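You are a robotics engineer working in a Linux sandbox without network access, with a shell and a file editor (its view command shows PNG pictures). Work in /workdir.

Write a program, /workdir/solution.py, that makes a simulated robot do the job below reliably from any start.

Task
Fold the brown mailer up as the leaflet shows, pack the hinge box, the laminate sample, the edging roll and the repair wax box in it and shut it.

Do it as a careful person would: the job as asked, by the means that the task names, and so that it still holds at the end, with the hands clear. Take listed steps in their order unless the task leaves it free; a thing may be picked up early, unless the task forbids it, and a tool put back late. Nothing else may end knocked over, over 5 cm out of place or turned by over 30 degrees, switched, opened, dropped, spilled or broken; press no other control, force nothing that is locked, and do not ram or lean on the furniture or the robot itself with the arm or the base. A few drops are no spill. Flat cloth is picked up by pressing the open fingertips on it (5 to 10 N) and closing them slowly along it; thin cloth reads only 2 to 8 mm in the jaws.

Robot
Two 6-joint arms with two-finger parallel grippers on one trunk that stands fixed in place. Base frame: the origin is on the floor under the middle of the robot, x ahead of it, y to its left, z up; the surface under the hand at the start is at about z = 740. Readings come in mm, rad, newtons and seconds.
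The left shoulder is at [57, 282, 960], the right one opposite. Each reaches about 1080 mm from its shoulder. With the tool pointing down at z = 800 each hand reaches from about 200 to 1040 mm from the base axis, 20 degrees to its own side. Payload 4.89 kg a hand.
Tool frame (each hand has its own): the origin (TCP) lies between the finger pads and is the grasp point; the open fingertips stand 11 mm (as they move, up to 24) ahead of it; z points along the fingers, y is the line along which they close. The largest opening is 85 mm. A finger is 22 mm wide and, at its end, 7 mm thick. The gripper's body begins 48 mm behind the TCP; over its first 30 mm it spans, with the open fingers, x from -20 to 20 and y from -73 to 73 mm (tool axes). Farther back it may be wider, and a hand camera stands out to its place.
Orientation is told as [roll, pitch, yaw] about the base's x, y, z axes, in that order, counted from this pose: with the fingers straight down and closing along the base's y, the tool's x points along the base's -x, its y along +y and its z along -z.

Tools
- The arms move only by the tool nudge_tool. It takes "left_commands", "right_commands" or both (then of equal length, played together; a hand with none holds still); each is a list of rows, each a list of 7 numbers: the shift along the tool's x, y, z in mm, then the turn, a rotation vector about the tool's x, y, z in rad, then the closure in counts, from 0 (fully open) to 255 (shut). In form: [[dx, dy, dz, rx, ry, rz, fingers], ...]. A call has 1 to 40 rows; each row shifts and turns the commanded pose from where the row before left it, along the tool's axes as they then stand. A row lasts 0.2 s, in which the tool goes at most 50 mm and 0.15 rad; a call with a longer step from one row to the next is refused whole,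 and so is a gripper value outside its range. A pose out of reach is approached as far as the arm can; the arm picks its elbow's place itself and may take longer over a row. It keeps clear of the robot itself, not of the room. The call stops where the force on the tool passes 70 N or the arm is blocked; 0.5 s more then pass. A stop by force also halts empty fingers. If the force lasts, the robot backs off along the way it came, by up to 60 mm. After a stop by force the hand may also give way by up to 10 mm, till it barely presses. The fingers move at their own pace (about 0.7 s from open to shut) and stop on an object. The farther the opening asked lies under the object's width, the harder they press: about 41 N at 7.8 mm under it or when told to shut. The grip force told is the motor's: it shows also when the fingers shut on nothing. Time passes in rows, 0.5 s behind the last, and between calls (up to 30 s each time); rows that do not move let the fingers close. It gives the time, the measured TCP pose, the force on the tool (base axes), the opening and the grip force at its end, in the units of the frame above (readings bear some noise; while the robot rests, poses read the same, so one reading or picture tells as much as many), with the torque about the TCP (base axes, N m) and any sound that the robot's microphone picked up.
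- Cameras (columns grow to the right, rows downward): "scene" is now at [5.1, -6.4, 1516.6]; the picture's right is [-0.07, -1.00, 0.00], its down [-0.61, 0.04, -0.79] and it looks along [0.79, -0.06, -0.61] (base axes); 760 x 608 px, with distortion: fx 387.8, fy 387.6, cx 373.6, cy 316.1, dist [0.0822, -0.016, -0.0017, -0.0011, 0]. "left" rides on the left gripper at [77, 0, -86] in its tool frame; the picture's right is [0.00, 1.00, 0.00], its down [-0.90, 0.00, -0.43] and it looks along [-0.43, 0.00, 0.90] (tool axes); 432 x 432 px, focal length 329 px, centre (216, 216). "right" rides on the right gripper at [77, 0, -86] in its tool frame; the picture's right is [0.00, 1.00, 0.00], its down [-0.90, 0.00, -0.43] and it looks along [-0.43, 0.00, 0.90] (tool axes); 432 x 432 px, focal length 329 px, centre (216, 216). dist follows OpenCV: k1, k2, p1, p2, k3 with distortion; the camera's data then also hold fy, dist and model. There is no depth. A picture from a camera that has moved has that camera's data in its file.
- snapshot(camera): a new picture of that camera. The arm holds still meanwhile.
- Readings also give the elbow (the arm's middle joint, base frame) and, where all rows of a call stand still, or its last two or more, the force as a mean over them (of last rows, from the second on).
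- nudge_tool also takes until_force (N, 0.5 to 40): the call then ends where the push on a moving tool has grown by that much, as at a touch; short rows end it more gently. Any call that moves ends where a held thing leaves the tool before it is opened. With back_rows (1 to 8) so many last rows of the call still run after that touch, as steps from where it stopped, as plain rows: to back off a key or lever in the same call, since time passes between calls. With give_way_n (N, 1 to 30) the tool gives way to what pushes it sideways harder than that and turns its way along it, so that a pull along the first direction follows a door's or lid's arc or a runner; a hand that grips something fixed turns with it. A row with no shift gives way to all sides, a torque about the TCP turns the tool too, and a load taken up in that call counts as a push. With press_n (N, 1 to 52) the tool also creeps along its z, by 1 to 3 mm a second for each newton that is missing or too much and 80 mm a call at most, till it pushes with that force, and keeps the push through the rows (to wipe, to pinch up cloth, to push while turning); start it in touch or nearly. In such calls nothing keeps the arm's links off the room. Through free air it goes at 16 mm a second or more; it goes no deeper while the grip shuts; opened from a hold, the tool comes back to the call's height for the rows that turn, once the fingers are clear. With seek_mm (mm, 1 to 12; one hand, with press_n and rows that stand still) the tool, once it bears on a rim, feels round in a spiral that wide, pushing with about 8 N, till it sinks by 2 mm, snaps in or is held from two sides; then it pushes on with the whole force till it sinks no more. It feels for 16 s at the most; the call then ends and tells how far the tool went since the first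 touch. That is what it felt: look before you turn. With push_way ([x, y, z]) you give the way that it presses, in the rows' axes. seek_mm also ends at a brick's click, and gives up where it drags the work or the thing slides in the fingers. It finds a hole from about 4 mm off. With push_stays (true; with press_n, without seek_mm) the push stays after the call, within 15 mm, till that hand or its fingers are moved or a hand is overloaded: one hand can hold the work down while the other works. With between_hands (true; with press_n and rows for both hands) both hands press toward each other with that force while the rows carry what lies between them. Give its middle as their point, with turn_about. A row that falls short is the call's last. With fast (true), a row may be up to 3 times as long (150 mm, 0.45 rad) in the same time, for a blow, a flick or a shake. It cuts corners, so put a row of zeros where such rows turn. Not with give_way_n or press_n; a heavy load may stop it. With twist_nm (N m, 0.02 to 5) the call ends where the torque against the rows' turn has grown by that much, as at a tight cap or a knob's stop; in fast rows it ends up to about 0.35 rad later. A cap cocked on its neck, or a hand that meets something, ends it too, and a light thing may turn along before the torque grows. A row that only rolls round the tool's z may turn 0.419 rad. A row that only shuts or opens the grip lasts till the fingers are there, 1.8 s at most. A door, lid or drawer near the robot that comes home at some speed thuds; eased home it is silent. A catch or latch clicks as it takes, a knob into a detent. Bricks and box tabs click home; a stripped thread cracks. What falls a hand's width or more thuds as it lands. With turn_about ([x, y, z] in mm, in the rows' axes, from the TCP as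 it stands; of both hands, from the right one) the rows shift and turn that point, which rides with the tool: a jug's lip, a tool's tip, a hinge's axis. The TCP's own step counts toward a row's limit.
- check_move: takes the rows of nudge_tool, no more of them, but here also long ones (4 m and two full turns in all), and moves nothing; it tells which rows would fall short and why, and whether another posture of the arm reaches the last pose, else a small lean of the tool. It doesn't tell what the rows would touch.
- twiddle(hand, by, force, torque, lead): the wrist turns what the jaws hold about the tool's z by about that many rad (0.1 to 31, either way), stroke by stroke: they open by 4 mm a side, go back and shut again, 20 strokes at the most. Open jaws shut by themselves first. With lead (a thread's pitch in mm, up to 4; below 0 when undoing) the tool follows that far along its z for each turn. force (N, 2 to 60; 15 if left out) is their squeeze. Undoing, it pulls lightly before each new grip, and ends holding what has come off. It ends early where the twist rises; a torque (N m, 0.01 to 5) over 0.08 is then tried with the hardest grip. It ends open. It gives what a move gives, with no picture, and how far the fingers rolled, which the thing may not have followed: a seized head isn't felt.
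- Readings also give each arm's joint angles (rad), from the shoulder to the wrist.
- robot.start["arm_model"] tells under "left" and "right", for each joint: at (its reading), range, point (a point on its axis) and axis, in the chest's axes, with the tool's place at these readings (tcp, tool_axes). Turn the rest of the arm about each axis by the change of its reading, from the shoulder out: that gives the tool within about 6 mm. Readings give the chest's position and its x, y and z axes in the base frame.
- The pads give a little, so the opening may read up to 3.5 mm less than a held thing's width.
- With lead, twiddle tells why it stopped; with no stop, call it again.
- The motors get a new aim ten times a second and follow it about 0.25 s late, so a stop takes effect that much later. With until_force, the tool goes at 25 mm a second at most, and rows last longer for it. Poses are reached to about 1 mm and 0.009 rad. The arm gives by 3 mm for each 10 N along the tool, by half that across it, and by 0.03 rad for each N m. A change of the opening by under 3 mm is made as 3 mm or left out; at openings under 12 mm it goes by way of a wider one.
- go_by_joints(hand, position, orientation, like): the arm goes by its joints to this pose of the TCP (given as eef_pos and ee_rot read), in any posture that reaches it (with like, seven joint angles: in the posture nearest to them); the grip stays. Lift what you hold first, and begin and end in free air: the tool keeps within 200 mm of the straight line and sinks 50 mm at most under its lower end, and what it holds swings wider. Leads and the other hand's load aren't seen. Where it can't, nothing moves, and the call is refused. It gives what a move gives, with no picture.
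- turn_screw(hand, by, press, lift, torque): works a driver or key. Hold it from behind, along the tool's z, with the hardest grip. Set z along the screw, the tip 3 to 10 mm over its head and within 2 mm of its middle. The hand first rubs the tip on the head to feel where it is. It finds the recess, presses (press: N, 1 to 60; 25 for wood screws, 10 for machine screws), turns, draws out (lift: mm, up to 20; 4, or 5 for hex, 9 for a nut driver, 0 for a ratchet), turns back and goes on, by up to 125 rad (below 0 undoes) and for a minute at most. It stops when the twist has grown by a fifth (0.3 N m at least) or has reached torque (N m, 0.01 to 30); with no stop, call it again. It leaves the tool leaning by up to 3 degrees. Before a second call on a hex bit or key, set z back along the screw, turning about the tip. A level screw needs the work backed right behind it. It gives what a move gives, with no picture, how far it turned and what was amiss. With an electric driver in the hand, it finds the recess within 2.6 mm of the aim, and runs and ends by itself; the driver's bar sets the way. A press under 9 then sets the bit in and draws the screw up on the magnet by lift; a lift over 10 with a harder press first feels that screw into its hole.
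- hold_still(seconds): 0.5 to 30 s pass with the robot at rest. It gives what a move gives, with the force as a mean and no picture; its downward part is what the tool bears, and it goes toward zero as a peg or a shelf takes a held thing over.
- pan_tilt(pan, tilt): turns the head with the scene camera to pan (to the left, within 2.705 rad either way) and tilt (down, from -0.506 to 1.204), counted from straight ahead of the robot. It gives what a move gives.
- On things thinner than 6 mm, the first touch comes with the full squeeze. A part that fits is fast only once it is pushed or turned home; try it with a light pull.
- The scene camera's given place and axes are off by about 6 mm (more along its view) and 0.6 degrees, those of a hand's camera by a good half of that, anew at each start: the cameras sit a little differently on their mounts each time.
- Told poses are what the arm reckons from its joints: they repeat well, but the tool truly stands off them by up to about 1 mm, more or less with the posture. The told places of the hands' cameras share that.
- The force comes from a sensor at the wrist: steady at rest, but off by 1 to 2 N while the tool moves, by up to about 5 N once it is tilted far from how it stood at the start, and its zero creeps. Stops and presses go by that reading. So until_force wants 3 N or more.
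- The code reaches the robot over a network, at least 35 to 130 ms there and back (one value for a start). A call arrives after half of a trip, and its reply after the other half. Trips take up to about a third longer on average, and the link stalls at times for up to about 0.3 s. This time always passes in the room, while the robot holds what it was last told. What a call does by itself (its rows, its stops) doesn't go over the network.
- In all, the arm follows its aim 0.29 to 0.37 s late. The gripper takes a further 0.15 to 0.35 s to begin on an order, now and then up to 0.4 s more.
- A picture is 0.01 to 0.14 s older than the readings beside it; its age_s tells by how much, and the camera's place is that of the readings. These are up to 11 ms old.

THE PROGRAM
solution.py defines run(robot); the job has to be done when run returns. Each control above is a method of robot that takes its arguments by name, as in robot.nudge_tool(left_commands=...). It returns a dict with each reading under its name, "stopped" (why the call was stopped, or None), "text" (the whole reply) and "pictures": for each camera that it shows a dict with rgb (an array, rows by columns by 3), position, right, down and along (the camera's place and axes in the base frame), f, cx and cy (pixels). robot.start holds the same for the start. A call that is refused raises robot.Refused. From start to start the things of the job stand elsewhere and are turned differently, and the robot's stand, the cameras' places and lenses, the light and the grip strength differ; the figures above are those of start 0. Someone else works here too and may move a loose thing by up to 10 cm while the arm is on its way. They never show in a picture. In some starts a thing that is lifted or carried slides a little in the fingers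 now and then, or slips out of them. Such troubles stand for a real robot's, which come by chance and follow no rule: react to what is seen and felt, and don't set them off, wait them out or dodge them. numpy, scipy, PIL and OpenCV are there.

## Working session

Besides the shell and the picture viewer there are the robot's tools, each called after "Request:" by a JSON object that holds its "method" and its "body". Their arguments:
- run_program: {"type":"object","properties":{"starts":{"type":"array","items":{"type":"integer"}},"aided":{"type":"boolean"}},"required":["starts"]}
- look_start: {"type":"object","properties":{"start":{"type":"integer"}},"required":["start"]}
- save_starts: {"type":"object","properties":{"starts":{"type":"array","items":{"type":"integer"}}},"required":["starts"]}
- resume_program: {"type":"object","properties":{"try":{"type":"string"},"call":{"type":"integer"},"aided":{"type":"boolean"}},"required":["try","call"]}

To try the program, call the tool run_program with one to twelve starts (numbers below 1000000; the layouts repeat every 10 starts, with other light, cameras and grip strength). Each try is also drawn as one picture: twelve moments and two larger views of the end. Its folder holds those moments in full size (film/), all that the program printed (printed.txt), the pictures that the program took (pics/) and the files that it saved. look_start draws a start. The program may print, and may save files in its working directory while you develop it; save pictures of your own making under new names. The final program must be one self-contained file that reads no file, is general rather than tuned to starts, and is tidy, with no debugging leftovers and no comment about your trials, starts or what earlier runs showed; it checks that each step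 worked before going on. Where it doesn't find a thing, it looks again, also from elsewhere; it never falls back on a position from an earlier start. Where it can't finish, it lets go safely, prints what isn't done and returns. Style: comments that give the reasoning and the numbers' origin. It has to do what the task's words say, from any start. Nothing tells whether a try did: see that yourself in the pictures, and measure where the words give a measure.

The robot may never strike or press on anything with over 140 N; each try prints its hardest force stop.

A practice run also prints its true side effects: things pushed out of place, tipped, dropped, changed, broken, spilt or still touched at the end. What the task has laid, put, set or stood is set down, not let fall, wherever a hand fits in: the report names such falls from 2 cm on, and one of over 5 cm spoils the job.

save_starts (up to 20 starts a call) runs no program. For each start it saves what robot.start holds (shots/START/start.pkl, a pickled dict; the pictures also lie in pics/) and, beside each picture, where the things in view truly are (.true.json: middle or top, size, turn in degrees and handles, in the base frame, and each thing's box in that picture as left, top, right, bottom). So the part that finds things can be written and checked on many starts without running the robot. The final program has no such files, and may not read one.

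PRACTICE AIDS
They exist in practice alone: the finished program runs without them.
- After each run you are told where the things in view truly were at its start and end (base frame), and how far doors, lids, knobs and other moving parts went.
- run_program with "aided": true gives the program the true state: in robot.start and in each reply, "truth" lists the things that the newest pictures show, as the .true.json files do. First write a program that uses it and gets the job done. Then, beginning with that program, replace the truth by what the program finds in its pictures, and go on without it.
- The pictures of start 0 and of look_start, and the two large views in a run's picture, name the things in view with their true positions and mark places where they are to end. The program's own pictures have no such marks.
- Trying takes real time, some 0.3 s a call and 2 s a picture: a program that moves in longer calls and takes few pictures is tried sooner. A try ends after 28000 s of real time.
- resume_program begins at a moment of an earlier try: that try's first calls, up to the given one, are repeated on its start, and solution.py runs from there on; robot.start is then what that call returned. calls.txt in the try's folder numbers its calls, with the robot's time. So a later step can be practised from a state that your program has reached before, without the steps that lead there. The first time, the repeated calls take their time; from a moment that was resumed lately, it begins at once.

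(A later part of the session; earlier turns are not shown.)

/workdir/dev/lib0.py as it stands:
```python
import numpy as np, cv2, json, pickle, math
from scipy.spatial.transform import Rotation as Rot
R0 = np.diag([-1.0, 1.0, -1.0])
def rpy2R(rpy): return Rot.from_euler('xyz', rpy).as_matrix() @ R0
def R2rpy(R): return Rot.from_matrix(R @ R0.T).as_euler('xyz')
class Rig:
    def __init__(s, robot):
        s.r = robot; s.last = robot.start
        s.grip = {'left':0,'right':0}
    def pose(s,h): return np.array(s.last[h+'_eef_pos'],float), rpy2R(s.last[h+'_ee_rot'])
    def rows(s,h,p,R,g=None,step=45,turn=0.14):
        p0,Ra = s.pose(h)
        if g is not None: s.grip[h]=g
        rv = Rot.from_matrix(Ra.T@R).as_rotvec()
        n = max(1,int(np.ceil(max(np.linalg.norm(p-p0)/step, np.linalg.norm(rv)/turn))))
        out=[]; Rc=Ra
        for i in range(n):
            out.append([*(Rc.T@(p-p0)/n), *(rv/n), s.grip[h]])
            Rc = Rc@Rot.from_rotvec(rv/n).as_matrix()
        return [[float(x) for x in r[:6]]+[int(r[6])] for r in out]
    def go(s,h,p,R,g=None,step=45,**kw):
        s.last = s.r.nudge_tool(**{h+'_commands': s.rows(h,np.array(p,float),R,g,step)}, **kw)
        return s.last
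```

Request:
{"method": "run_program", "body": {"starts": [5], "aided": true}}

```text
start 5: the program ran to its end; ended at 18 s after 16 calls; force stops 0; side effects: none; picture: runs/002_start5/film.png
truly, at the start (base frame, mm): brown mailer middle [734.0, -28.0, 741.0], turned -91.0 degrees; hinge box middle [767.0, 327.0, 749.0], turned 34.0 degrees; brown mailer inside top [738.0, -28.0, 743.0], turned -91.0 degrees; laminate sample middle [781.0, -321.0, 749.0], turned -92.0 degrees; edging roll middle [647.0, -285.0, 749.0], turned 45.0 degrees; repair wax box middle [648.0, 302.0, 748.0], turned -20.0 degrees; brown mailer left front ear middle [641.0, 102.0, 741.0], turned to -0.0 degrees (shut 90.0, open 0.0); brown mailer left inner wall middle [736.0, 176.0, 741.0], turned to 0.0 degrees (shut 90.0, open 0.0); brown mailer right front ear middle [638.0, -156.0, 741.0], turned to -0.0 degrees (shut 90.0, open 0.0); brown mailer left wall top middle [736.0, 142.0, 741.0], turned to 0.0 degrees (shut 90.0, open 0.0); brown mailer left outer wall middle [735.0, 107.0, 741.0], turned to 0.0 degrees (shut 90.0, open 0.0); brown mailer right wall top middle [732.0, -198.0, 741.0], turned to 0.0 degrees (shut 90.0, open 0.0); brown mailer right outer wall middle [732.0, -163.0, 741.0], turned to 0.0 degrees (shut 90.0, open 0.0); brown mailer right inner wall middle [731.0, -232.0, 741.0], turned to 0.0 degrees (shut 90.0, open 0.0); brown mailer front wall middle [638.0, -27.0, 741.0], turned to 0.0 degrees (shut 90.0, open 0.0); brown mailer right back ear middle [826.0, -158.0, 741.0], turned to 0.0 degrees (shut 90.0, open 0.0)
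truly, at the end (base frame, mm): brown mailer middle [734.0, -28.0, 741.0], turned -91.0 degrees; hinge box middle [767.0, 327.0, 749.0], turned 34.0 degrees; brown mailer inside top [738.0, -28.0, 743.0], turned -91.0 degrees; laminate sample middle [781.0, -321.0, 749.0], turned -92.0 degrees; edging roll middle [647.0, -285.0, 749.0], turned 45.0 degrees; repair wax box middle [648.0, 302.0, 748.0], turned -20.0 degrees; brown mailer right inner wall middle [731.0, -232.0, 741.0], turned to 0.0 degrees (shut 90.0, open 0.0); brown mailer right wall top middle [732.0, -198.0, 741.0], turned to 0.0 degrees (shut 90.0, open 0.0); brown mailer right outer wall middle [732.0, -163.0, 741.0], turned to 0.0 degrees (shut 90.0, open 0.0); brown mailer right front ear middle [638.0, -156.0, 741.0], turned to -0.0 degrees (shut 90.0, open 0.0); brown mailer right back ear middle [826.0, -158.0, 741.0], turned to 0.0 degrees (shut 90.0, open 0.0); brown mailer front wall middle [638.0, -27.0, 741.0], turned to 0.0 degrees (shut 90.0, open 0.0); brown mailer right lid wing middle [923.0, -146.0, 741.0], turned to 0.0 degrees (shut 90.0, open 0.0); brown mailer back wall middle [829.0, -29.0, 741.0], turned to -0.0 degrees (shut 90.0, open 0.0); brown mailer lid middle [923.0, -30.0, 741.0], turned to -0.0 degrees (shut 90.0, open 0.0); brown mailer left inner wall middle [736.0, 176.0, 741.0], turned to 0.0 degrees (shut 90.0, open 0.0)
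truly, parts that move: brown mailer left front ear turns from 90 (shut) to 0 (open) degrees: -0 at the start, -0 to -0 on the way, -0 at the end; brown mailer left inner wall turns from 90 (shut) to 0 (open) degrees: 0 at the start, 0 to 0 on the way, 0 at the end; brown mailer right front ear turns from 90 (shut) to 0 (open) degrees: -0 at the start, -0 to -0 on the way, -0 at the end; brown mailer left wall top turns from 90 (shut) to 0 (open) degrees: 0 at the start, 0 to 0 on the way, 0 at the end; brown mailer left outer wall turns from 90 (shut) to 0 (open) degrees: 0 at the start, 0 to 0 on the way, 0 at the end; brown mailer right wall top turns from 90 (shut) to 0 (open) degrees: 0 at the start, 0 to 0 on the way, 0 at the end; brown mailer right outer wall turns from 90 (shut) to 0 (open) degrees: 0 at the start, 0 to 0 on the way, 0 at the end; brown mailer right inner wall turns from 90 (shut) to 0 (open) degrees: 0 at the start, 0 to 0 on the way, 0 at the end
"yaw": -92.0,
"tilt": 0,
"foot_top_z": [
740.0,
758.0
]
},
{
"name": "edging roll",
"centre": [
647.0,
-285.0,
749.0
],
"size": [
54.0,
54.0,
19.0
],
"yaw": 45.0,
"tilt": 0,
"foot_top_z": [
740.0,
759.0
]
},
{
"name": "repair wax box",
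"centre": [
648.0,
302.0,
748.0
],
"size": [
70.0,
35.0,
17.0
],
"yaw": -20.0,
"tilt": 0,
"foot_top_z": [
740.0,
757.0
]
},
{
"name": "brown mailer right inner wall",
"centre": [
731.0,
-232.0,
741.0
],
"handles": [
[
731.0,
-255.0,
741.0
]
],
"moves": "turns",
"axis": [
-1.0,
0.01,
0.0
],
"pivot": [
732.0,
-201.0,
741.0
],
"now": 0.0,
"shut_open": [
90.0,
0.0
]
},
{
"name": "brown mailer right wall top",
"centre": [
732.0,
-198.0,
741.0
],
"moves": "turns",
"axis": [
-1.0,
0.01,
0.0
],
"pivot": [
732.0,
-194.0,
741.0
],
"now": 0.0,
"shut_open": [
90.0,
0.0
]
},
{
"name": "brown mailer right outer wall",
"centre": [
732.0,
-163.0,
741.0
],
"moves": "turns",
"axis": [
-1.0,
0.01,
0.0
],
"pivot": [
732.0,
-131.0,
741.0
],
"now": 0.0,
"shut_open": [
90.0,
0.0
]
},
{
"name": "brown mailer right front ear",
"centre": [
638.0,
-156.0,
741.0
],
"handles": [
[
642.0,
-179.0,
741.0
]
],
"moves": "turns",
"axis": [
-1.0,
0.01,
0.0
],
"pivot": [
636.0,
-127.0,
741.0
],
"now": -0.0,
"shut_open": [
90.0,
0.0
]
},
{
"name": "brown mailer right back ear",
"centre": [
826.0,
-158.0,
741.0
],
"handles": [
[
822.0,
-181.0,
741.0
]
],
"moves": "turns",
"axis": [
-1.0,
0.01,
0.0
],
"pivot": [
829.0,
-129.0,
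741.0
],
"now": 0.0,
"shut_open": [
90.0,
0.0
]
},
{
"name": "brown mailer front wall",
"centre": [
638.0,
-27.0,
741.0
],
"moves": "turns",
"axis": [
0.01,
1.0,
0.0
],
"pivot": [
670.0,
-27.0,
741.0
],
"now": 0.0,
"shut_open": [
90.0,
0.0
]
},
{
"name": "brown mailer right lid wing",
"centre": [
923.0,
-146.0,
741.0
],
"handles": [
[
936.0,
-168.0,
741.0
]
],
"moves": "turns",
"axis": [
-1.0,
0.01,
0.0
],
"pivot": [
920.0,
-122.0,
741.0
],
"now": 0.0,
"shut_open": [
90.0,
0.0
]
},
{
"name": "brown mailer back wall",
"centre": [
829.0,
-29.0,
741.0
],
"moves": "turns",
"axis": [
-0.01,
-1.0,
0.0
],
"pivot": [
798.0,
-29.0,
741.0
],
"now": -0.0,
"shut_open": [
90.0,
0.0
]
},
{
"name": "brown mailer lid",
"centre": [
923.0,
-30.0,
741.0
],
"moves": "turns",
"axis": [
-0.01,
-1.0,
0.0
],
"pivot": [
861.0,
-30.0,
741.0
],
"now": -0.0,
"shut_open": [
90.0,
0.0
]
},
{
"name": "brown mailer left inner wall",
"centre": [
736.0,
176.0,
741.0
],
"handles": [
[
736.0,
199.0,
741.0
]
],
"moves": "turns",
"axis": [
1.0,
-0.01,
0.0
],
"pivot": [
736.0,
1
```

```bash
cd /workdir; ls -R runs/002_start5; head -c 2500 runs/002_start5/printed.txt; cat runs/002_start5/calls.txt | cut -c1-200
```

```text
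runs/002_start5:
calls.txt
film
film.png
pics
printed.txt
solution.py

runs/002_start5/film:
00_0s.png
01_0s.png
02_6s.png
03_6s.png
04_12s.png
05_12s.png
06_18s.png
07_18s.png
08_18s.png
09_18s.png
10_18s.png
11_18s.png

runs/002_start5/pics:
000_left.json
000_left.png
000_right.json
000_right.png
000_scene.json
000_scene.png
002_left.json
002_left.png
004_left.json
004_left.png
007_left.json
007_left.png
011_right.json
011_right.png
013_right.json
013_right.png
015_right.json
015_right.png
018_right.json
018_right.png
019_scene.json
019_scene.png
t: 2.5
left_eef_pos: [799.3, 340.1, 960.7]
left_ee_rot: [-0.006, -1.196, 0.007]
left_wrist_force: [2.8, -2.1, -0.8]
left_wrist_torque: [0.04, -0.05, 0.25]
left_finger_gap: 85.3
left_grip_force: 0.0
left_joint angles: [-0.106, 0.672, 0.0, 1.93, 3.796, 1.471, -0.037]
left_elbow: [324.0, 441.1, 1293.1]
right_eef_pos: [590.1, -194.3, 1039.8]
right_ee_rot: [0.0, 0.0, 0.0]
right_wrist_force: [0.3, -0.4, -0.2]
right_wrist_torque: [0.06, 0.04, 0.0]
right_finger_gap: 85.3
right_grip_force: 0.0
right_joint angles: [0.168, 0.19, 0.0, 1.628, 1.819, 1.571, 0.168]
right_elbow: [138.1, -400.1, 1376.9]
left joints allow a turn about the tool's z of: [2.967, -2.967]
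chest position: [-0.0, -0.0, 960.2]
chest axes: [[1.0, 0.0, 0.0], [0.0, 1.0, 0.0001], [0.0, -0.0001, 1.0]]
head pan, tilt: [-0.051, 0.833]
dict_keys(['stopped', 'text', 't', 'left_eef_pos', 'left_ee_rot', 'left_wrist_force', 'left_wrist_torque', 'left_finger_gap', 'left_grip_force', 'left_joint angles', 'left_elbow', 'right_eef_pos', 'right_ee_rot', 'right_wrist_force', 'right_wrist_torque', 'right_finger_gap', 'right_grip_force', 'right_joint angles', 'right_elbow', "left joints allow a turn about the tool's z of", 'chest position', 'chest axes', 'head pan, tilt', 'truth', 'pictures']) dict_keys([])
taken
dict_keys(['stopped', 'text', 'taken', 'truth', 'pictures'])
[
{
"name": "brown mailer",
"centre": [
734.0,
-28.0,
741.0
],
"size": [
206.0,
128.0,
3.0
],
"yaw": -91.0,
"tilt": 0,
"foot_top_z": [
740.0,
743.0
]
},
{
"name": "hinge box",
"centre": [
767.0,
327.0,
749.0
],
"size": [
80.0,
45.0,
18.0
],
"yaw": 34.0,
"tilt": 0,
"foot_top_z": [
740.0,
758.0
]
},
{
"name": "brown mailer inside",
"top": [
738.0,
-28.0,
743.0
],
"size": [
162.0,
101.0
],
"yaw": -91.0
},
{
"name": "laminate sample",
"centre": [
781.0,
-321.0,
749.0
],
"size": [
70.0,
45.0,
18.0
],
"yaw": -92.0,
"tilt": 0,
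"foot_top_z": [
740.0,
758.0
]
},
{
"name": "edging roll",
"centre": [
647.0,
-285.0,
749.0
],
"size": [
54.0,
54.0,
19.0
],
"yaw": 45.0,
"tilt": 0,
"foot_top_z": [
740.0,
759.0
]
},
{
"name": "repair wax box",
"centre": [
648.0,
302.0,
748.0
],
"size": [
70.0,
35.0,
17.0
],
"yaw": -20.0,
"tilt": 0,
"foot_top_z": [
740.0,
757.0
]
},
{
"name": "brown mailer right inner wall",
"centre": [
731.0,
-232.0,
741.0
],
"handles": [
[
731.0,
-255.0,
741.0
]
],
"moves": "turns",
"axis": [
-1.0,
0.01,
0.0
],
"pivot": [
732.0,
-201.0,
741.0
],
"now": 0.0,
"shut_open": [
90.0,
0.0
]
},
{
"name": "brown mailer right wall top",
"centre": [
732.0,
-11 2.5 s nudge_tool
2 2.7 s snapshot
3 4.0 s nudge_tool
4 4.2 s snapshot
5 5.7 s nudge_tool
6 5.8 s snapshot
7 9.6 s nudge_tool
8 11.5 s nudge_tool
9 11.6 s snapshot
10 13.6 s nudge_tool
11 13.7 s snapshot
12 15.6 s nudge_tool
13 15.7 s snapshot
14 18.1 s nudge_tool
15 18.2 s snapshot
16 18.3 s snapshot
```

View /workdir/runs/002_start5/film.png

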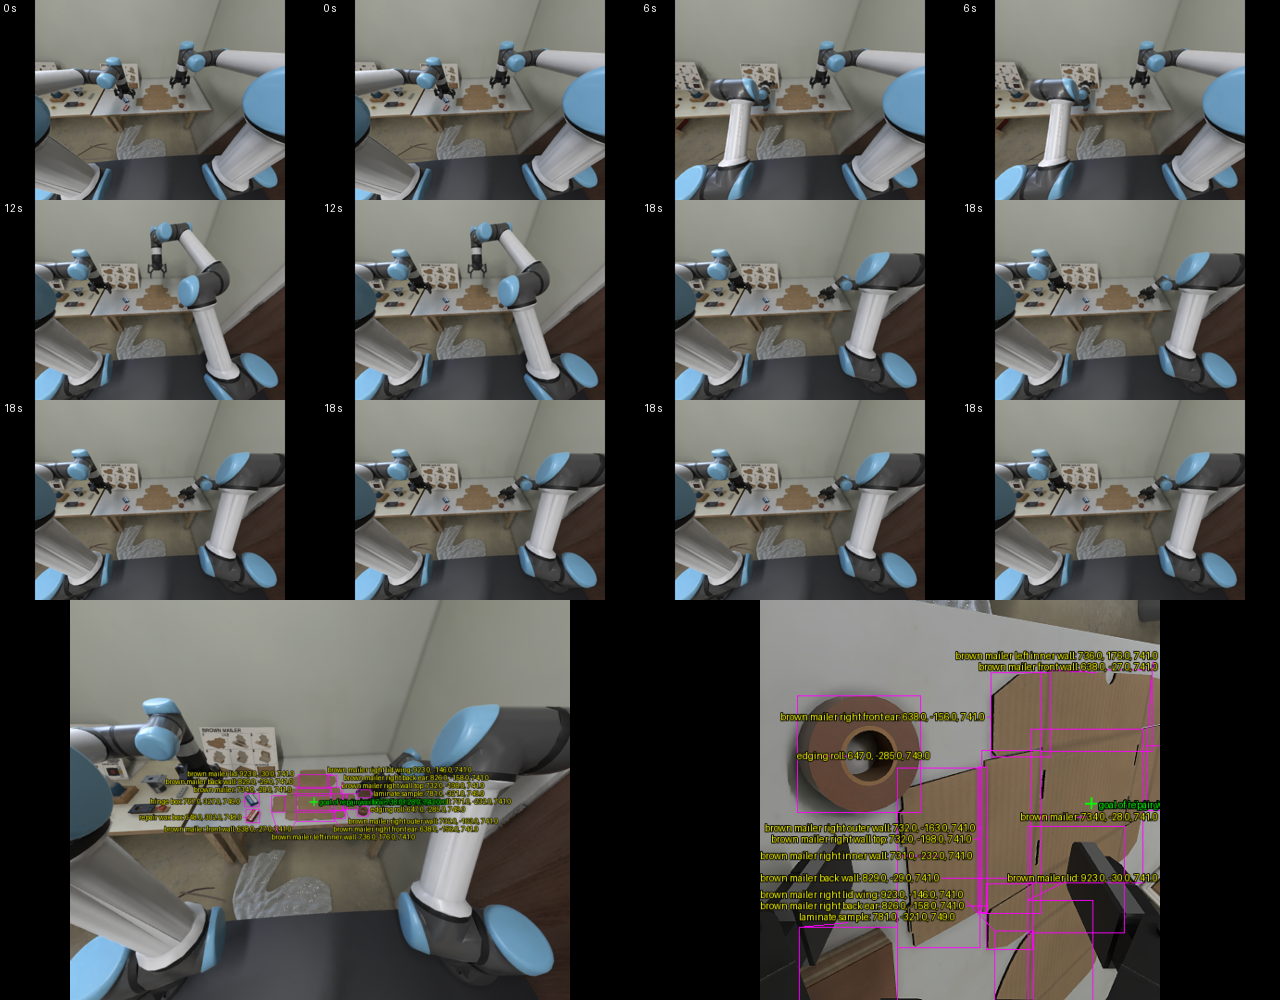

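```bash
cd /workdir/runs/002_start5/pics; python3 -c "
import cv2,numpy as np
L=[cv2.resize(cv2.rotate(cv2.imread(f'{n}_left.png'),cv2.ROTATE_180),None,fx=2,fy=2,interpolation=cv2.INTER_CUBIC) for n in ['002','004','007']]
cv2.imwrite('/tmp/a.png',np.hstack(L[1:]))
cv2.imwrite('/tmp/c.png',L[0])
L=[cv2.resize(cv2.rotate(cv2.imread(f'{n}_right.png'),cv2.ROTATE_180),None,fx=1.7,fy=1.7,interpolation=cv2.INTER_CUBIC) for n in ['011','013','015','018']]
cv2.imwrite('/tmp/b.png',np.vstack([np.hstack(L[:2]),np.hstack(L[2:])]))
"
```

```text
(no output)
```

View /tmp/a.png

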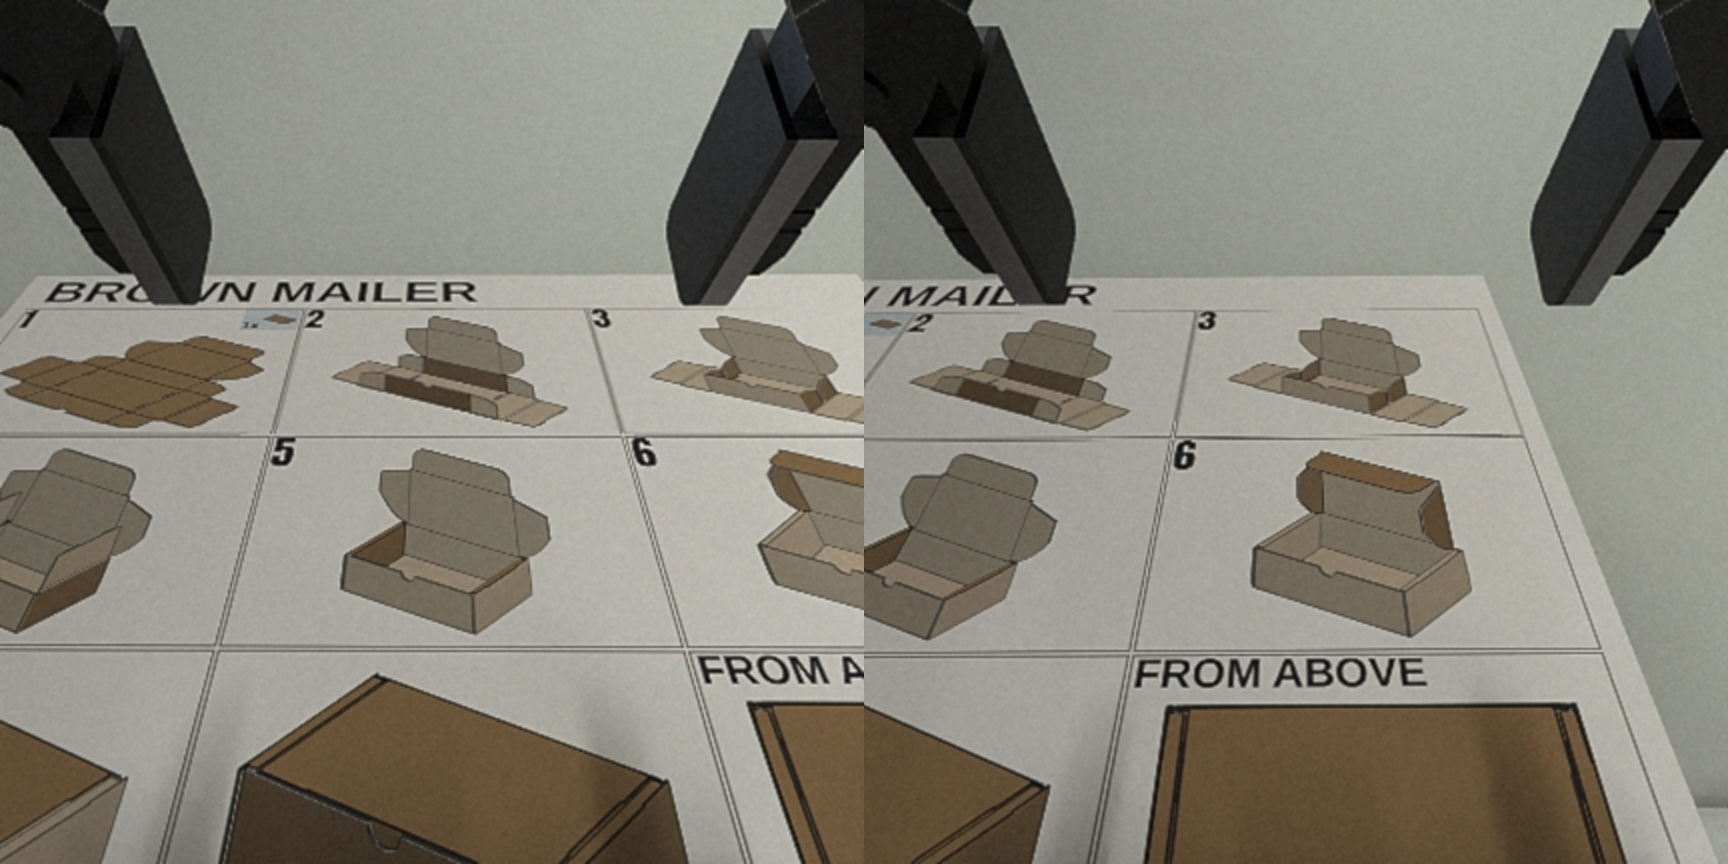

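View /tmp/b.png

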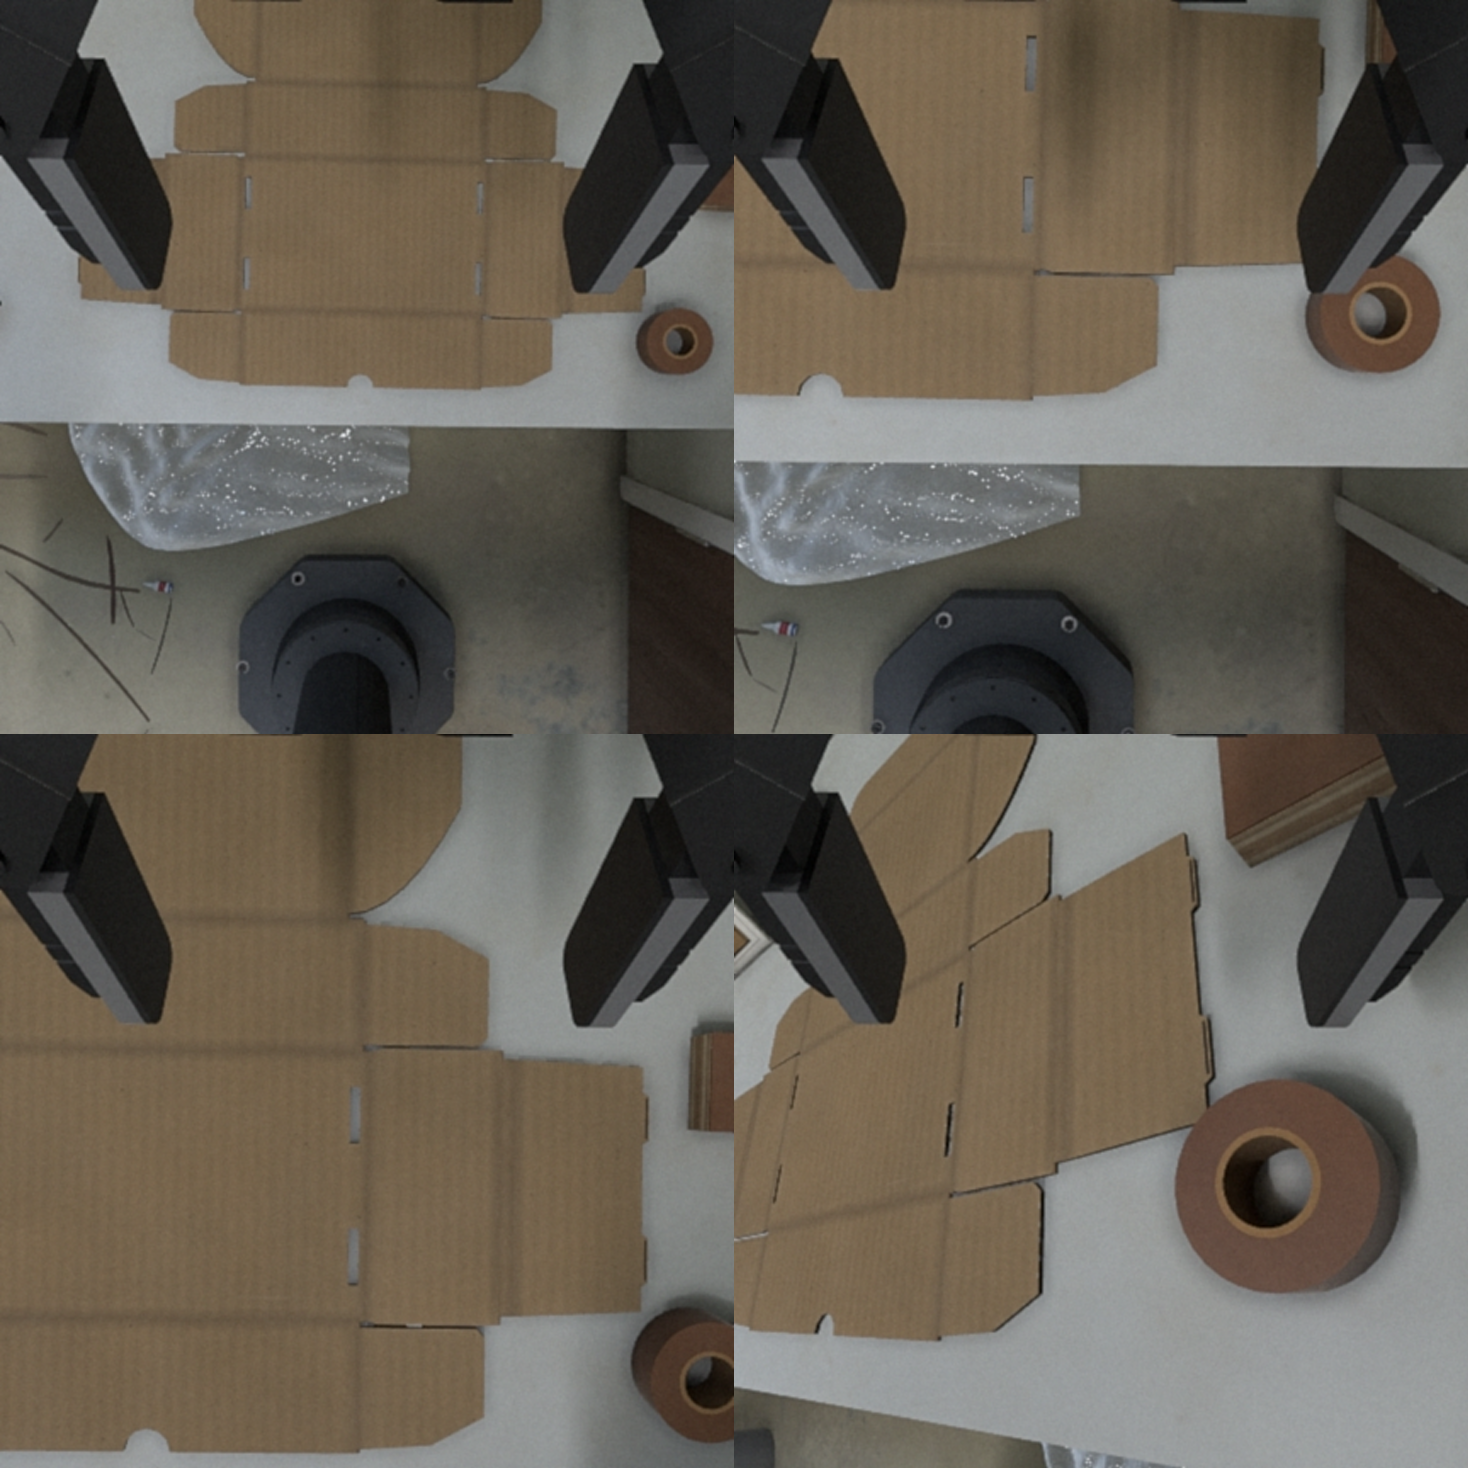

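```bash
cd /workdir; cat > dev/geo.py <<'EOF'
import json,glob,numpy as np,collections,cv2
acc=collections.defaultdict(list)
for s in range(10):
    th={}
    for ss in (s,s+10):
      for c in ['scene','left','right']:
        for t in json.load(open(f'shots/{ss}/pics/000_{c}.true.json'))['things']: th[t['name']]=t
    m=th['brown mailer']; c=np.array(m['centre'][:2])
    a=np.radians(m['yaw'])
    if 'brown mailer left inner wall' in th and 'brown mailer right inner wall' in th:
        d=np.array(th['brown mailer right inner wall']['handles'][0][:2])-th['brown mailer left inner wall']['handles'][0][:2]; a=np.arctan2(d[1],d[0])
    print(s,np.degrees(a))
    M=np.array([[np.cos(a),np.sin(a)],[-np.sin(a),np.cos(a)]])
    for n,t in th.items():
        if 'moves' in t:
            acc[n].append(np.r_[M@(np.array(t['pivot'][:2])-c),M@(np.array(t['centre'][:2])-c)])
for n,v in sorted(acc.items()): print(n,len(v),np.round(np.mean(v,0),1))
EOF
python3 dev/geo.py
cat > dev/ortho.py <<'EOF'
import json,numpy as np,cv2
def load(p):
    c=json.load(open(p+'.json')); c['rgb']=cv2.imread(p+'.png')[:,:,::-1]; return c
def project(c,P):
    d=P-np.array(c['position']); z=d@np.array(c['along']); x=d@np.array(c['right'])/z; y=d@np.array(c['down'])/z
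    if 'dist' in c:
        k1,k2,p1,p2,k3=c['dist']; r=x*x+y*y; s=1+k1*r+k2*r*r+k3*r**3
        x,y=x*s+2*p1*x*y+p2*(r+2*x*x),y*s+p1*(r+2*y*y)+2*p2*x*y
    return np.stack([c['f']*x+c['cx'],c.get('fy',c['f'])*y+c['cy']],-1)
def ortho(c,o,a,ur,vr,z,res):
    u,v=np.meshgrid(np.arange(*ur,res),np.arange(vr[1],vr[0],-res))
    P=np.stack([o[0]+u*np.cos(a)-v*np.sin(a),o[1]+u*np.sin(a)+v*np.cos(a),0*u+z],-1)
    q=project(c,P).astype(np.float32)-0.5
    return cv2.remap(np.ascontiguousarray(c['rgb'][:,:,::-1]),q[...,0],q[...,1],cv2.INTER_CUBIC)
EOF
python3 - <<'EOF'
import sys; sys.path.insert(0,'/workdir/dev')
from ortho import *
out=[]
for n in ['011','015']:
    c=load(f'/workdir/runs/002_start5/pics/{n}_right')
    im=ortho(c,(734,-28),np.radians(-90.65),(-20,260),(-150,230),742.5,1/3)
    for u in range(-20,260,20):
        cv2.line(im,((u+20)*3,0),((u+20)*3,10),(0,0,255)); cv2.putText(im,str(u),((u+20)*3,22),0,.4,(0,0,255))
    for v in range(-140,230,20):
        cv2.putText(im,str(v),(0,(230-v)*3),0,.4,(0,0,255))
        for u in range(-20,260,20): cv2.circle(im,((u+20)*3,(230-v)*3),1,(0,0,255),-1)
    out.append(im)
cv2.imwrite('/tmp/a.png',np.hstack(out))
EOF
```

```text
0 -113.29777526081523
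1 -111.77805205612798
2 -123.41006594555465
3 -103.48592739701118
4 -101.01383289035141
5 -90.63098527748508
6 -103.45659348361319
7 -83.18721914064756
8 132.0
9 7.0
brown mailer back wall 3 [-0.4 64.2 -0.1 96.1]
brown mailer front wall 9 [  0.  -63.8  -0.2 -95.4]
brown mailer left back ear 7 [-100.    96.5 -128.8   94.3]
brown mailer left front ear 9 [ -99.9  -96.2 -128.7  -94.3]
brown mailer left inner wall 9 [-1.732e+02  1.000e-01 -2.042e+02 -2.000e-01]
brown mailer left lid wing 3 [ -92.3  188.1 -115.5  191. ]
brown mailer left outer wall 8 [-103.5   -0.  -135.    -0.2]
brown mailer left wall top 8 [-166.3   -0.2 -170.    -0.2]
brown mailer lid 2 [ -0.2 127.   -0.3 189.7]
brown mailer right back ear 8 [100.2  96.5 128.7  94.2]
brown mailer right front ear 9 [ 99.7 -96.3 128.7 -94.1]
brown mailer right inner wall 9 [ 1.730e+02  1.000e-01  2.042e+02 -1.000e-01]
brown mailer right lid wing 6 [ 92.1 187.9 115.5 190.9]
brown mailer right outer wall 9 [103.4  -0.  135.1   0. ]
brown mailer right wall top 9 [1.663e+02 1.000e-01 1.699e+02 1.000e-01]
brown mailer tuck flap 2 [-0.000e+00  2.517e+02  2.000e-01  2.799e+02]
```

View /tmp/a.png

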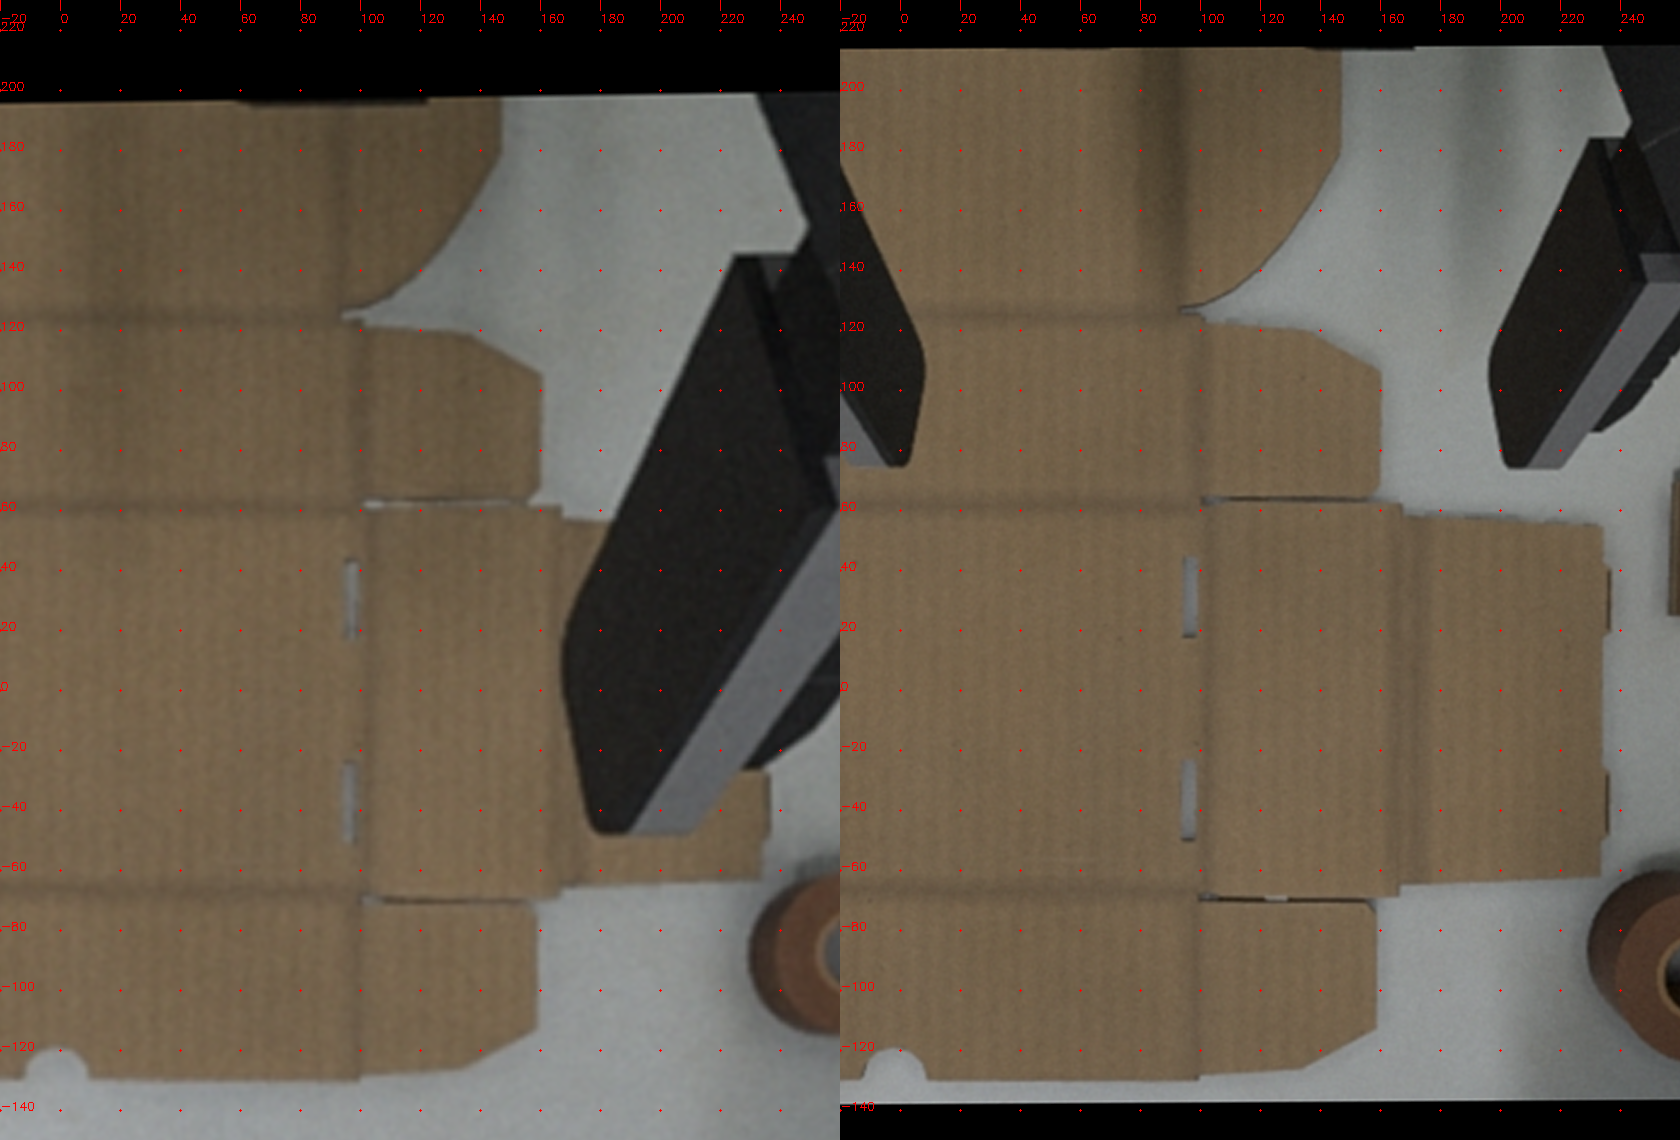

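```bash
cd /workdir; cat dev/lib0.py > solution.py; cat >> solution.py <<'EOF'
import time
def show(tag,r,h):
    print(tag, r['t'], r['stopped'], r[h+'_eef_pos'], r[h+'_ee_rot'], r[h+'_wrist_force'], r[h+'_finger_gap'])
def run(robot):
    g=Rig(robot)
    # left camera looks horizontally at the right gripper
    r=g.go('left',[650,150,1000],rpy2R([0,0,0]))
    Rl=Rot.from_rotvec([-(np.pi/2),0,0]).as_matrix()@rpy2R([0,0,0])
    Rl=Rot.from_rotvec([0,0,-0.44]).as_matrix()@Rl
    r=g.go('left',[650,60,1000],Rl); show('l',r,'left')
    c=robot.snapshot(camera='left')['pictures']['left']
    for d,yaw,gr in [(260,0,255),(260,np.pi/2,255),(260,np.pi/2,0),(260,np.pi/2,128)]:
        p=np.array(c['position'])+np.array(c['along'])*d+[0,0,-70]
        r=g.go('right',p,rpy2R([0,0,yaw]),gr)
        r=g.go('right',p,rpy2R([0,0,yaw]),gr); show('r',r,'right')
        robot.snapshot(camera='left')
    r=g.go('left',[650,300,1000],rpy2R([0,0,0]))
    r=g.go('right',[900,-260,800],rpy2R([0,0,0]),255); show('r',r,'right')
    r=g.go('right',[900,-260,772],rpy2R([0,0,0]),255); show('r',r,'right')
    r=g.last=robot.nudge_tool(right_commands=[[0,0,1,0,0,0,255]]*20,until_force=4); show('touch',r,'right'); print(r['text'])
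    r=g.last=robot.nudge_tool(right_commands=[[0,0,0,0,0,0,255]]*3); show('rest',r,'right')
    for i in range(3):
        r=g.last=robot.nudge_tool(right_commands=[[0,0,2,0,0,0,255]]); show('push',r,'right')
        r=g.last=robot.nudge_tool(right_commands=[[0,0,0,0,0,0,255]]*3); show('rest',r,'right')
    for i in range(8):
        r=g.last=robot.nudge_tool(right_commands=[[0,0,-1,0,0,0,255]]); show('back',r,'right')
    r=g.go('right',[900,-260,800],rpy2R([0,0,0]),255); show('r',r,'right')
    r=g.go('right',[734,-60,800],rpy2R([0,0,0]),255); show('r',r,'right')
    r=g.go('right',[734,-60,772],rpy2R([0,0,0]),255); show('r',r,'right')
    r=g.last=robot.nudge_tool(right_commands=[[0,0,1,0,0,0,255]]*20,until_force=4); show('touch',r,'right')
    r=g.last=robot.nudge_tool(right_commands=[[0,0,2,0,0,0,255]]); show('push',r,'right')
    for i in range(10):
        r=g.last=robot.nudge_tool(right_commands=[[3,0,0,0,0,0,255]]); show('drag',r,'right')
        print([ (t['centre'],t['yaw']) for t in r['truth'] if t['name']=='brown mailer'])
    r=g.go('right',[734,-60,850],rpy2R([0,0,0]),255); show('r',r,'right')
    print([t['name'] for t in r['truth']])
EOF
```

```text
(no output)
```

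Request:
{"method": "run_program", "body": {"starts": [5], "aided": true}}

```text
start 5: the program ran to its end; ended at 62 s after 50 calls; force stops 0; side effects: none; picture: runs/003_start5/film.png
truly, at the start (base frame, mm): brown mailer middle [734.0, -28.0, 741.0], turned -91.0 degrees; hinge box middle [767.0, 327.0, 749.0], turned 34.0 degrees; brown mailer inside top [738.0, -28.0, 743.0], turned -91.0 degrees; laminate sample middle [781.0, -321.0, 749.0], turned -92.0 degrees; edging roll middle [647.0, -285.0, 749.0], turned 45.0 degrees; repair wax box middle [648.0, 302.0, 748.0], turned -20.0 degrees; brown mailer left front ear middle [641.0, 102.0, 741.0], turned to -0.0 degrees (shut 90.0, open 0.0); brown mailer left inner wall middle [736.0, 176.0, 741.0], turned to 0.0 degrees (shut 90.0, open 0.0); brown mailer right front ear middle [638.0, -156.0, 741.0], turned to -0.0 degrees (shut 90.0, open 0.0); brown mailer left wall top middle [736.0, 142.0, 741.0], turned to 0.0 degrees (shut 90.0, open 0.0); brown mailer left outer wall middle [735.0, 107.0, 741.0], turned to 0.0 degrees (shut 90.0, open 0.0); brown mailer right wall top middle [732.0, -198.0, 741.0], turned to 0.0 degrees (shut 90.0, open 0.0); brown mailer right outer wall middle [732.0, -163.0, 741.0], turned to 0.0 degrees (shut 90.0, open 0.0); brown mailer right inner wall middle [731.0, -232.0, 741.0], turned to 0.0 degrees (shut 90.0, open 0.0); brown mailer front wall middle [638.0, -27.0, 741.0], turned to 0.0 degrees (shut 90.0, open 0.0); brown mailer right back ear middle [826.0, -158.0, 741.0], turned to 0.0 degrees (shut 90.0, open 0.0)
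truly, at the end (base frame, mm): brown mailer middle [714.0, -27.0, 742.0], turned -91.0 degrees; hinge box middle [767.0, 327.0, 749.0], turned 34.0 degrees; brown mailer inside top [718.0, -27.0, 743.0], turned -91.0 degrees; laminate sample middle [781.0, -321.0, 749.0], turned -92.0 degrees; edging roll middle [646.0, -287.0, 749.0], turned 47.0 degrees; repair wax box middle [648.0, 302.0, 748.0], turned -20.0 degrees; brown mailer back wall middle [810.0, -29.0, 742.0], turned to -0.0 degrees (shut 90.0, open 0.0); brown mailer right outer wall middle [712.0, -162.0, 742.0], turned to 0.0 degrees (shut 90.0, open 0.0); brown mailer front wall middle [619.0, -26.0, 742.0], turned to 0.0 degrees (shut 90.0, open 0.0); brown mailer right back ear middle [806.0, -157.0, 742.0], turned to 0.0 degrees (shut 90.0, open 0.0); brown mailer right wall top middle [711.0, -197.0, 742.0], turned to -0.0 degrees (shut 90.0, open 0.0); brown mailer right front ear middle [618.0, -154.0, 742.0], turned to 0.0 degrees (shut 90.0, open 0.0); brown mailer left outer wall middle [716.0, 108.0, 742.0], turned to 0.0 degrees (shut 90.0, open 0.0); brown mailer lid middle [904.0, -30.0, 741.0], turned to 0.0 degrees (shut 90.0, open 0.0); brown mailer right inner wall middle [711.0, -231.0, 742.0], turned to -0.0 degrees (shut 90.0, open 0.0); brown mailer left back ear middle [810.0, 100.0, 742.0], turned to 0.0 degrees (shut 90.0, open 0.0)
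truly, parts that move: brown mailer left front ear turns from 90 (shut) to 0 (open) degrees: -0 at the start, -0 to -0 on the way, 0 at the end; brown mailer left inner wall turns from 90 (shut) to 0 (open) degrees: 0 at the start, 0 to 0 on the way, 0 at the end; brown mailer right front ear turns from 90 (shut) to 0 (open) degrees: -0 at the start, -0 to -0 on the way, 0 at the end; brown mailer left wall top turns from 90 (shut) to 0 (open) degrees: 0 at the start, 0 to 0 on the way, 0 at the end; brown mailer left outer wall turns from 90 (shut) to 0 (open) degrees: 0 at the start, 0 to 0 on the way, 0 at the end; brown mailer right wall top turns from 90 (shut) to 0 (open) degrees: 0 at the start, 0 to 0 on the way, -0 at the end; brown mailer right outer wall turns from 90 (shut) to 0 (open) degrees: 0 at the start, 0 to 0 on the way, 0 at the end; brown mailer right inner wall turns from 90 (shut) to 0 (open) degrees: 0 at the start, 0 to 0 on the way, -0 at the end
0, -0.3, 4.0] 0.0
back 40.9 None [900.3, -260.1, 764.1] [0.002, 0.0, -0.002] [-0.4, -0.2, 2.7] 0.0
back 41.8 None [900.2, -260.1, 764.1] [0.002, 0.0, -0.002] [0.0, 0.0, 0.6] 0.0
back 42.8 None [900.1, -260.0, 765.2] [0.002, 0.0, -0.002] [0.5, -0.4, 0.1] 0.0
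back 43.7 None [900.3, -260.0, 766.2] [0.002, 0.0, -0.002] [0.4, -0.1, 0.0] 0.0
r 44.8 None [900.1, -260.0, 800.0] [0.002, 0.0, 0.007] [0.3, 0.0, 0.3] 0.0
r 46.8 None [734.2, -59.6, 799.2] [-0.002, -0.005, -0.004] [0.1, -0.3, -0.2] 0.0
r 47.7 None [734.0, -59.7, 771.1] [0.002, 0.005, -0.003] [0.3, 0.0, 0.0] 0.0
touch 50.0 stopped in row 8 (right hand): the force on the tool changed by as much as was asked; the commanded pose now lies on the row's line, as far along as the tool got [734.0, -59.6, 767.3] [0.002, 0.005, -0.003] [-0.2, -0.1, 1.0] 0.0
push 50.9 None [733.9, -59.6, 767.2] [0.002, 0.003, -0.003] [-1.0, -0.2, 4.2] 0.0
drag 51.9 None [732.0, -59.5, 767.2] [0.002, 0.002, -0.004] [1.3, 0.0, 2.3] 0.0
[([732.0, -28.0, 741.0], -91.0)]
drag 52.8 None [728.3, -59.9, 767.2] [0.002, 0.0, -0.004] [1.3, 0.9, 3.0] 0.0
[([730.0, -28.0, 741.0], -91.0)]
drag 53.8 None [726.4, -59.7, 767.1] [0.002, 0.0, -0.004] [1.8, -0.3, 3.5] 0.0
[([729.0, -28.0, 741.0], -91.0)]
drag 54.7 None [723.3, -59.4, 767.1] [0.002, 0.002, -0.004] [1.5, 0.1, 2.8] 0.0
[([727.0, -28.0, 741.0], -91.0)]
drag 55.7 None [719.7, -60.1, 767.0] [0.002, 0.002, -0.004] [1.6, -0.1, 3.8] 0.0
[([724.0, -28.0, 741.0], -91.0)]
drag 56.6 None [716.5, -59.7, 767.1] [0.002, 0.002, -0.004] [1.5, -0.4, 4.1] 0.0
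[([722.0, -28.0, 741.0], -91.0)]
drag 57.6 None [714.2, -59.8, 767.0] [0.002, 0.002, -0.004] [1.7, -0.7, 4.4] 0.0
[([720.0, -28.0, 741.0], -91.0)]
drag 58.5 None [710.7, -59.7, 767.1] [0.002, 0.002, -0.004] [1.3, -0.4, 4.3] 0.0
[([718.0, -28.0, 741.0], -91.0)]
drag 59.5 None [707.8, -59.7, 767.4] [0.002, 0.0, -0.004] [1.8, -0.6, 3.0] 0.0
[([716.0, -28.0, 741.0], -91.0)]
drag 60.4 None [704.7, -59.7, 767.2] [0.002, 0.0, -0.004] [2.0, 0.0, 2.1] 0.0
[([714.0, -27.0, 741.0], -91.0)]
r 61.6 None [734.0, -59.9, 847.2] [-0.007, 0.005, 0.007] [-0.3, 0.6, -0.6] 0.0
['brown mailer', 'hinge box', 'brown mailer inside', 'laminate sample', 'edging roll', 'repair wax box', 'brown mailer back wall', 'brown mailer right outer wall', 'brown mailer front wall', 'brown mailer right back ear', 'brown mailer right wall top', 'brown mailer right front ear', 'brown mailer left outer wall', 'brown mailer lid', 'brown mailer right inner wall', 'brown mailer left back ear']
```

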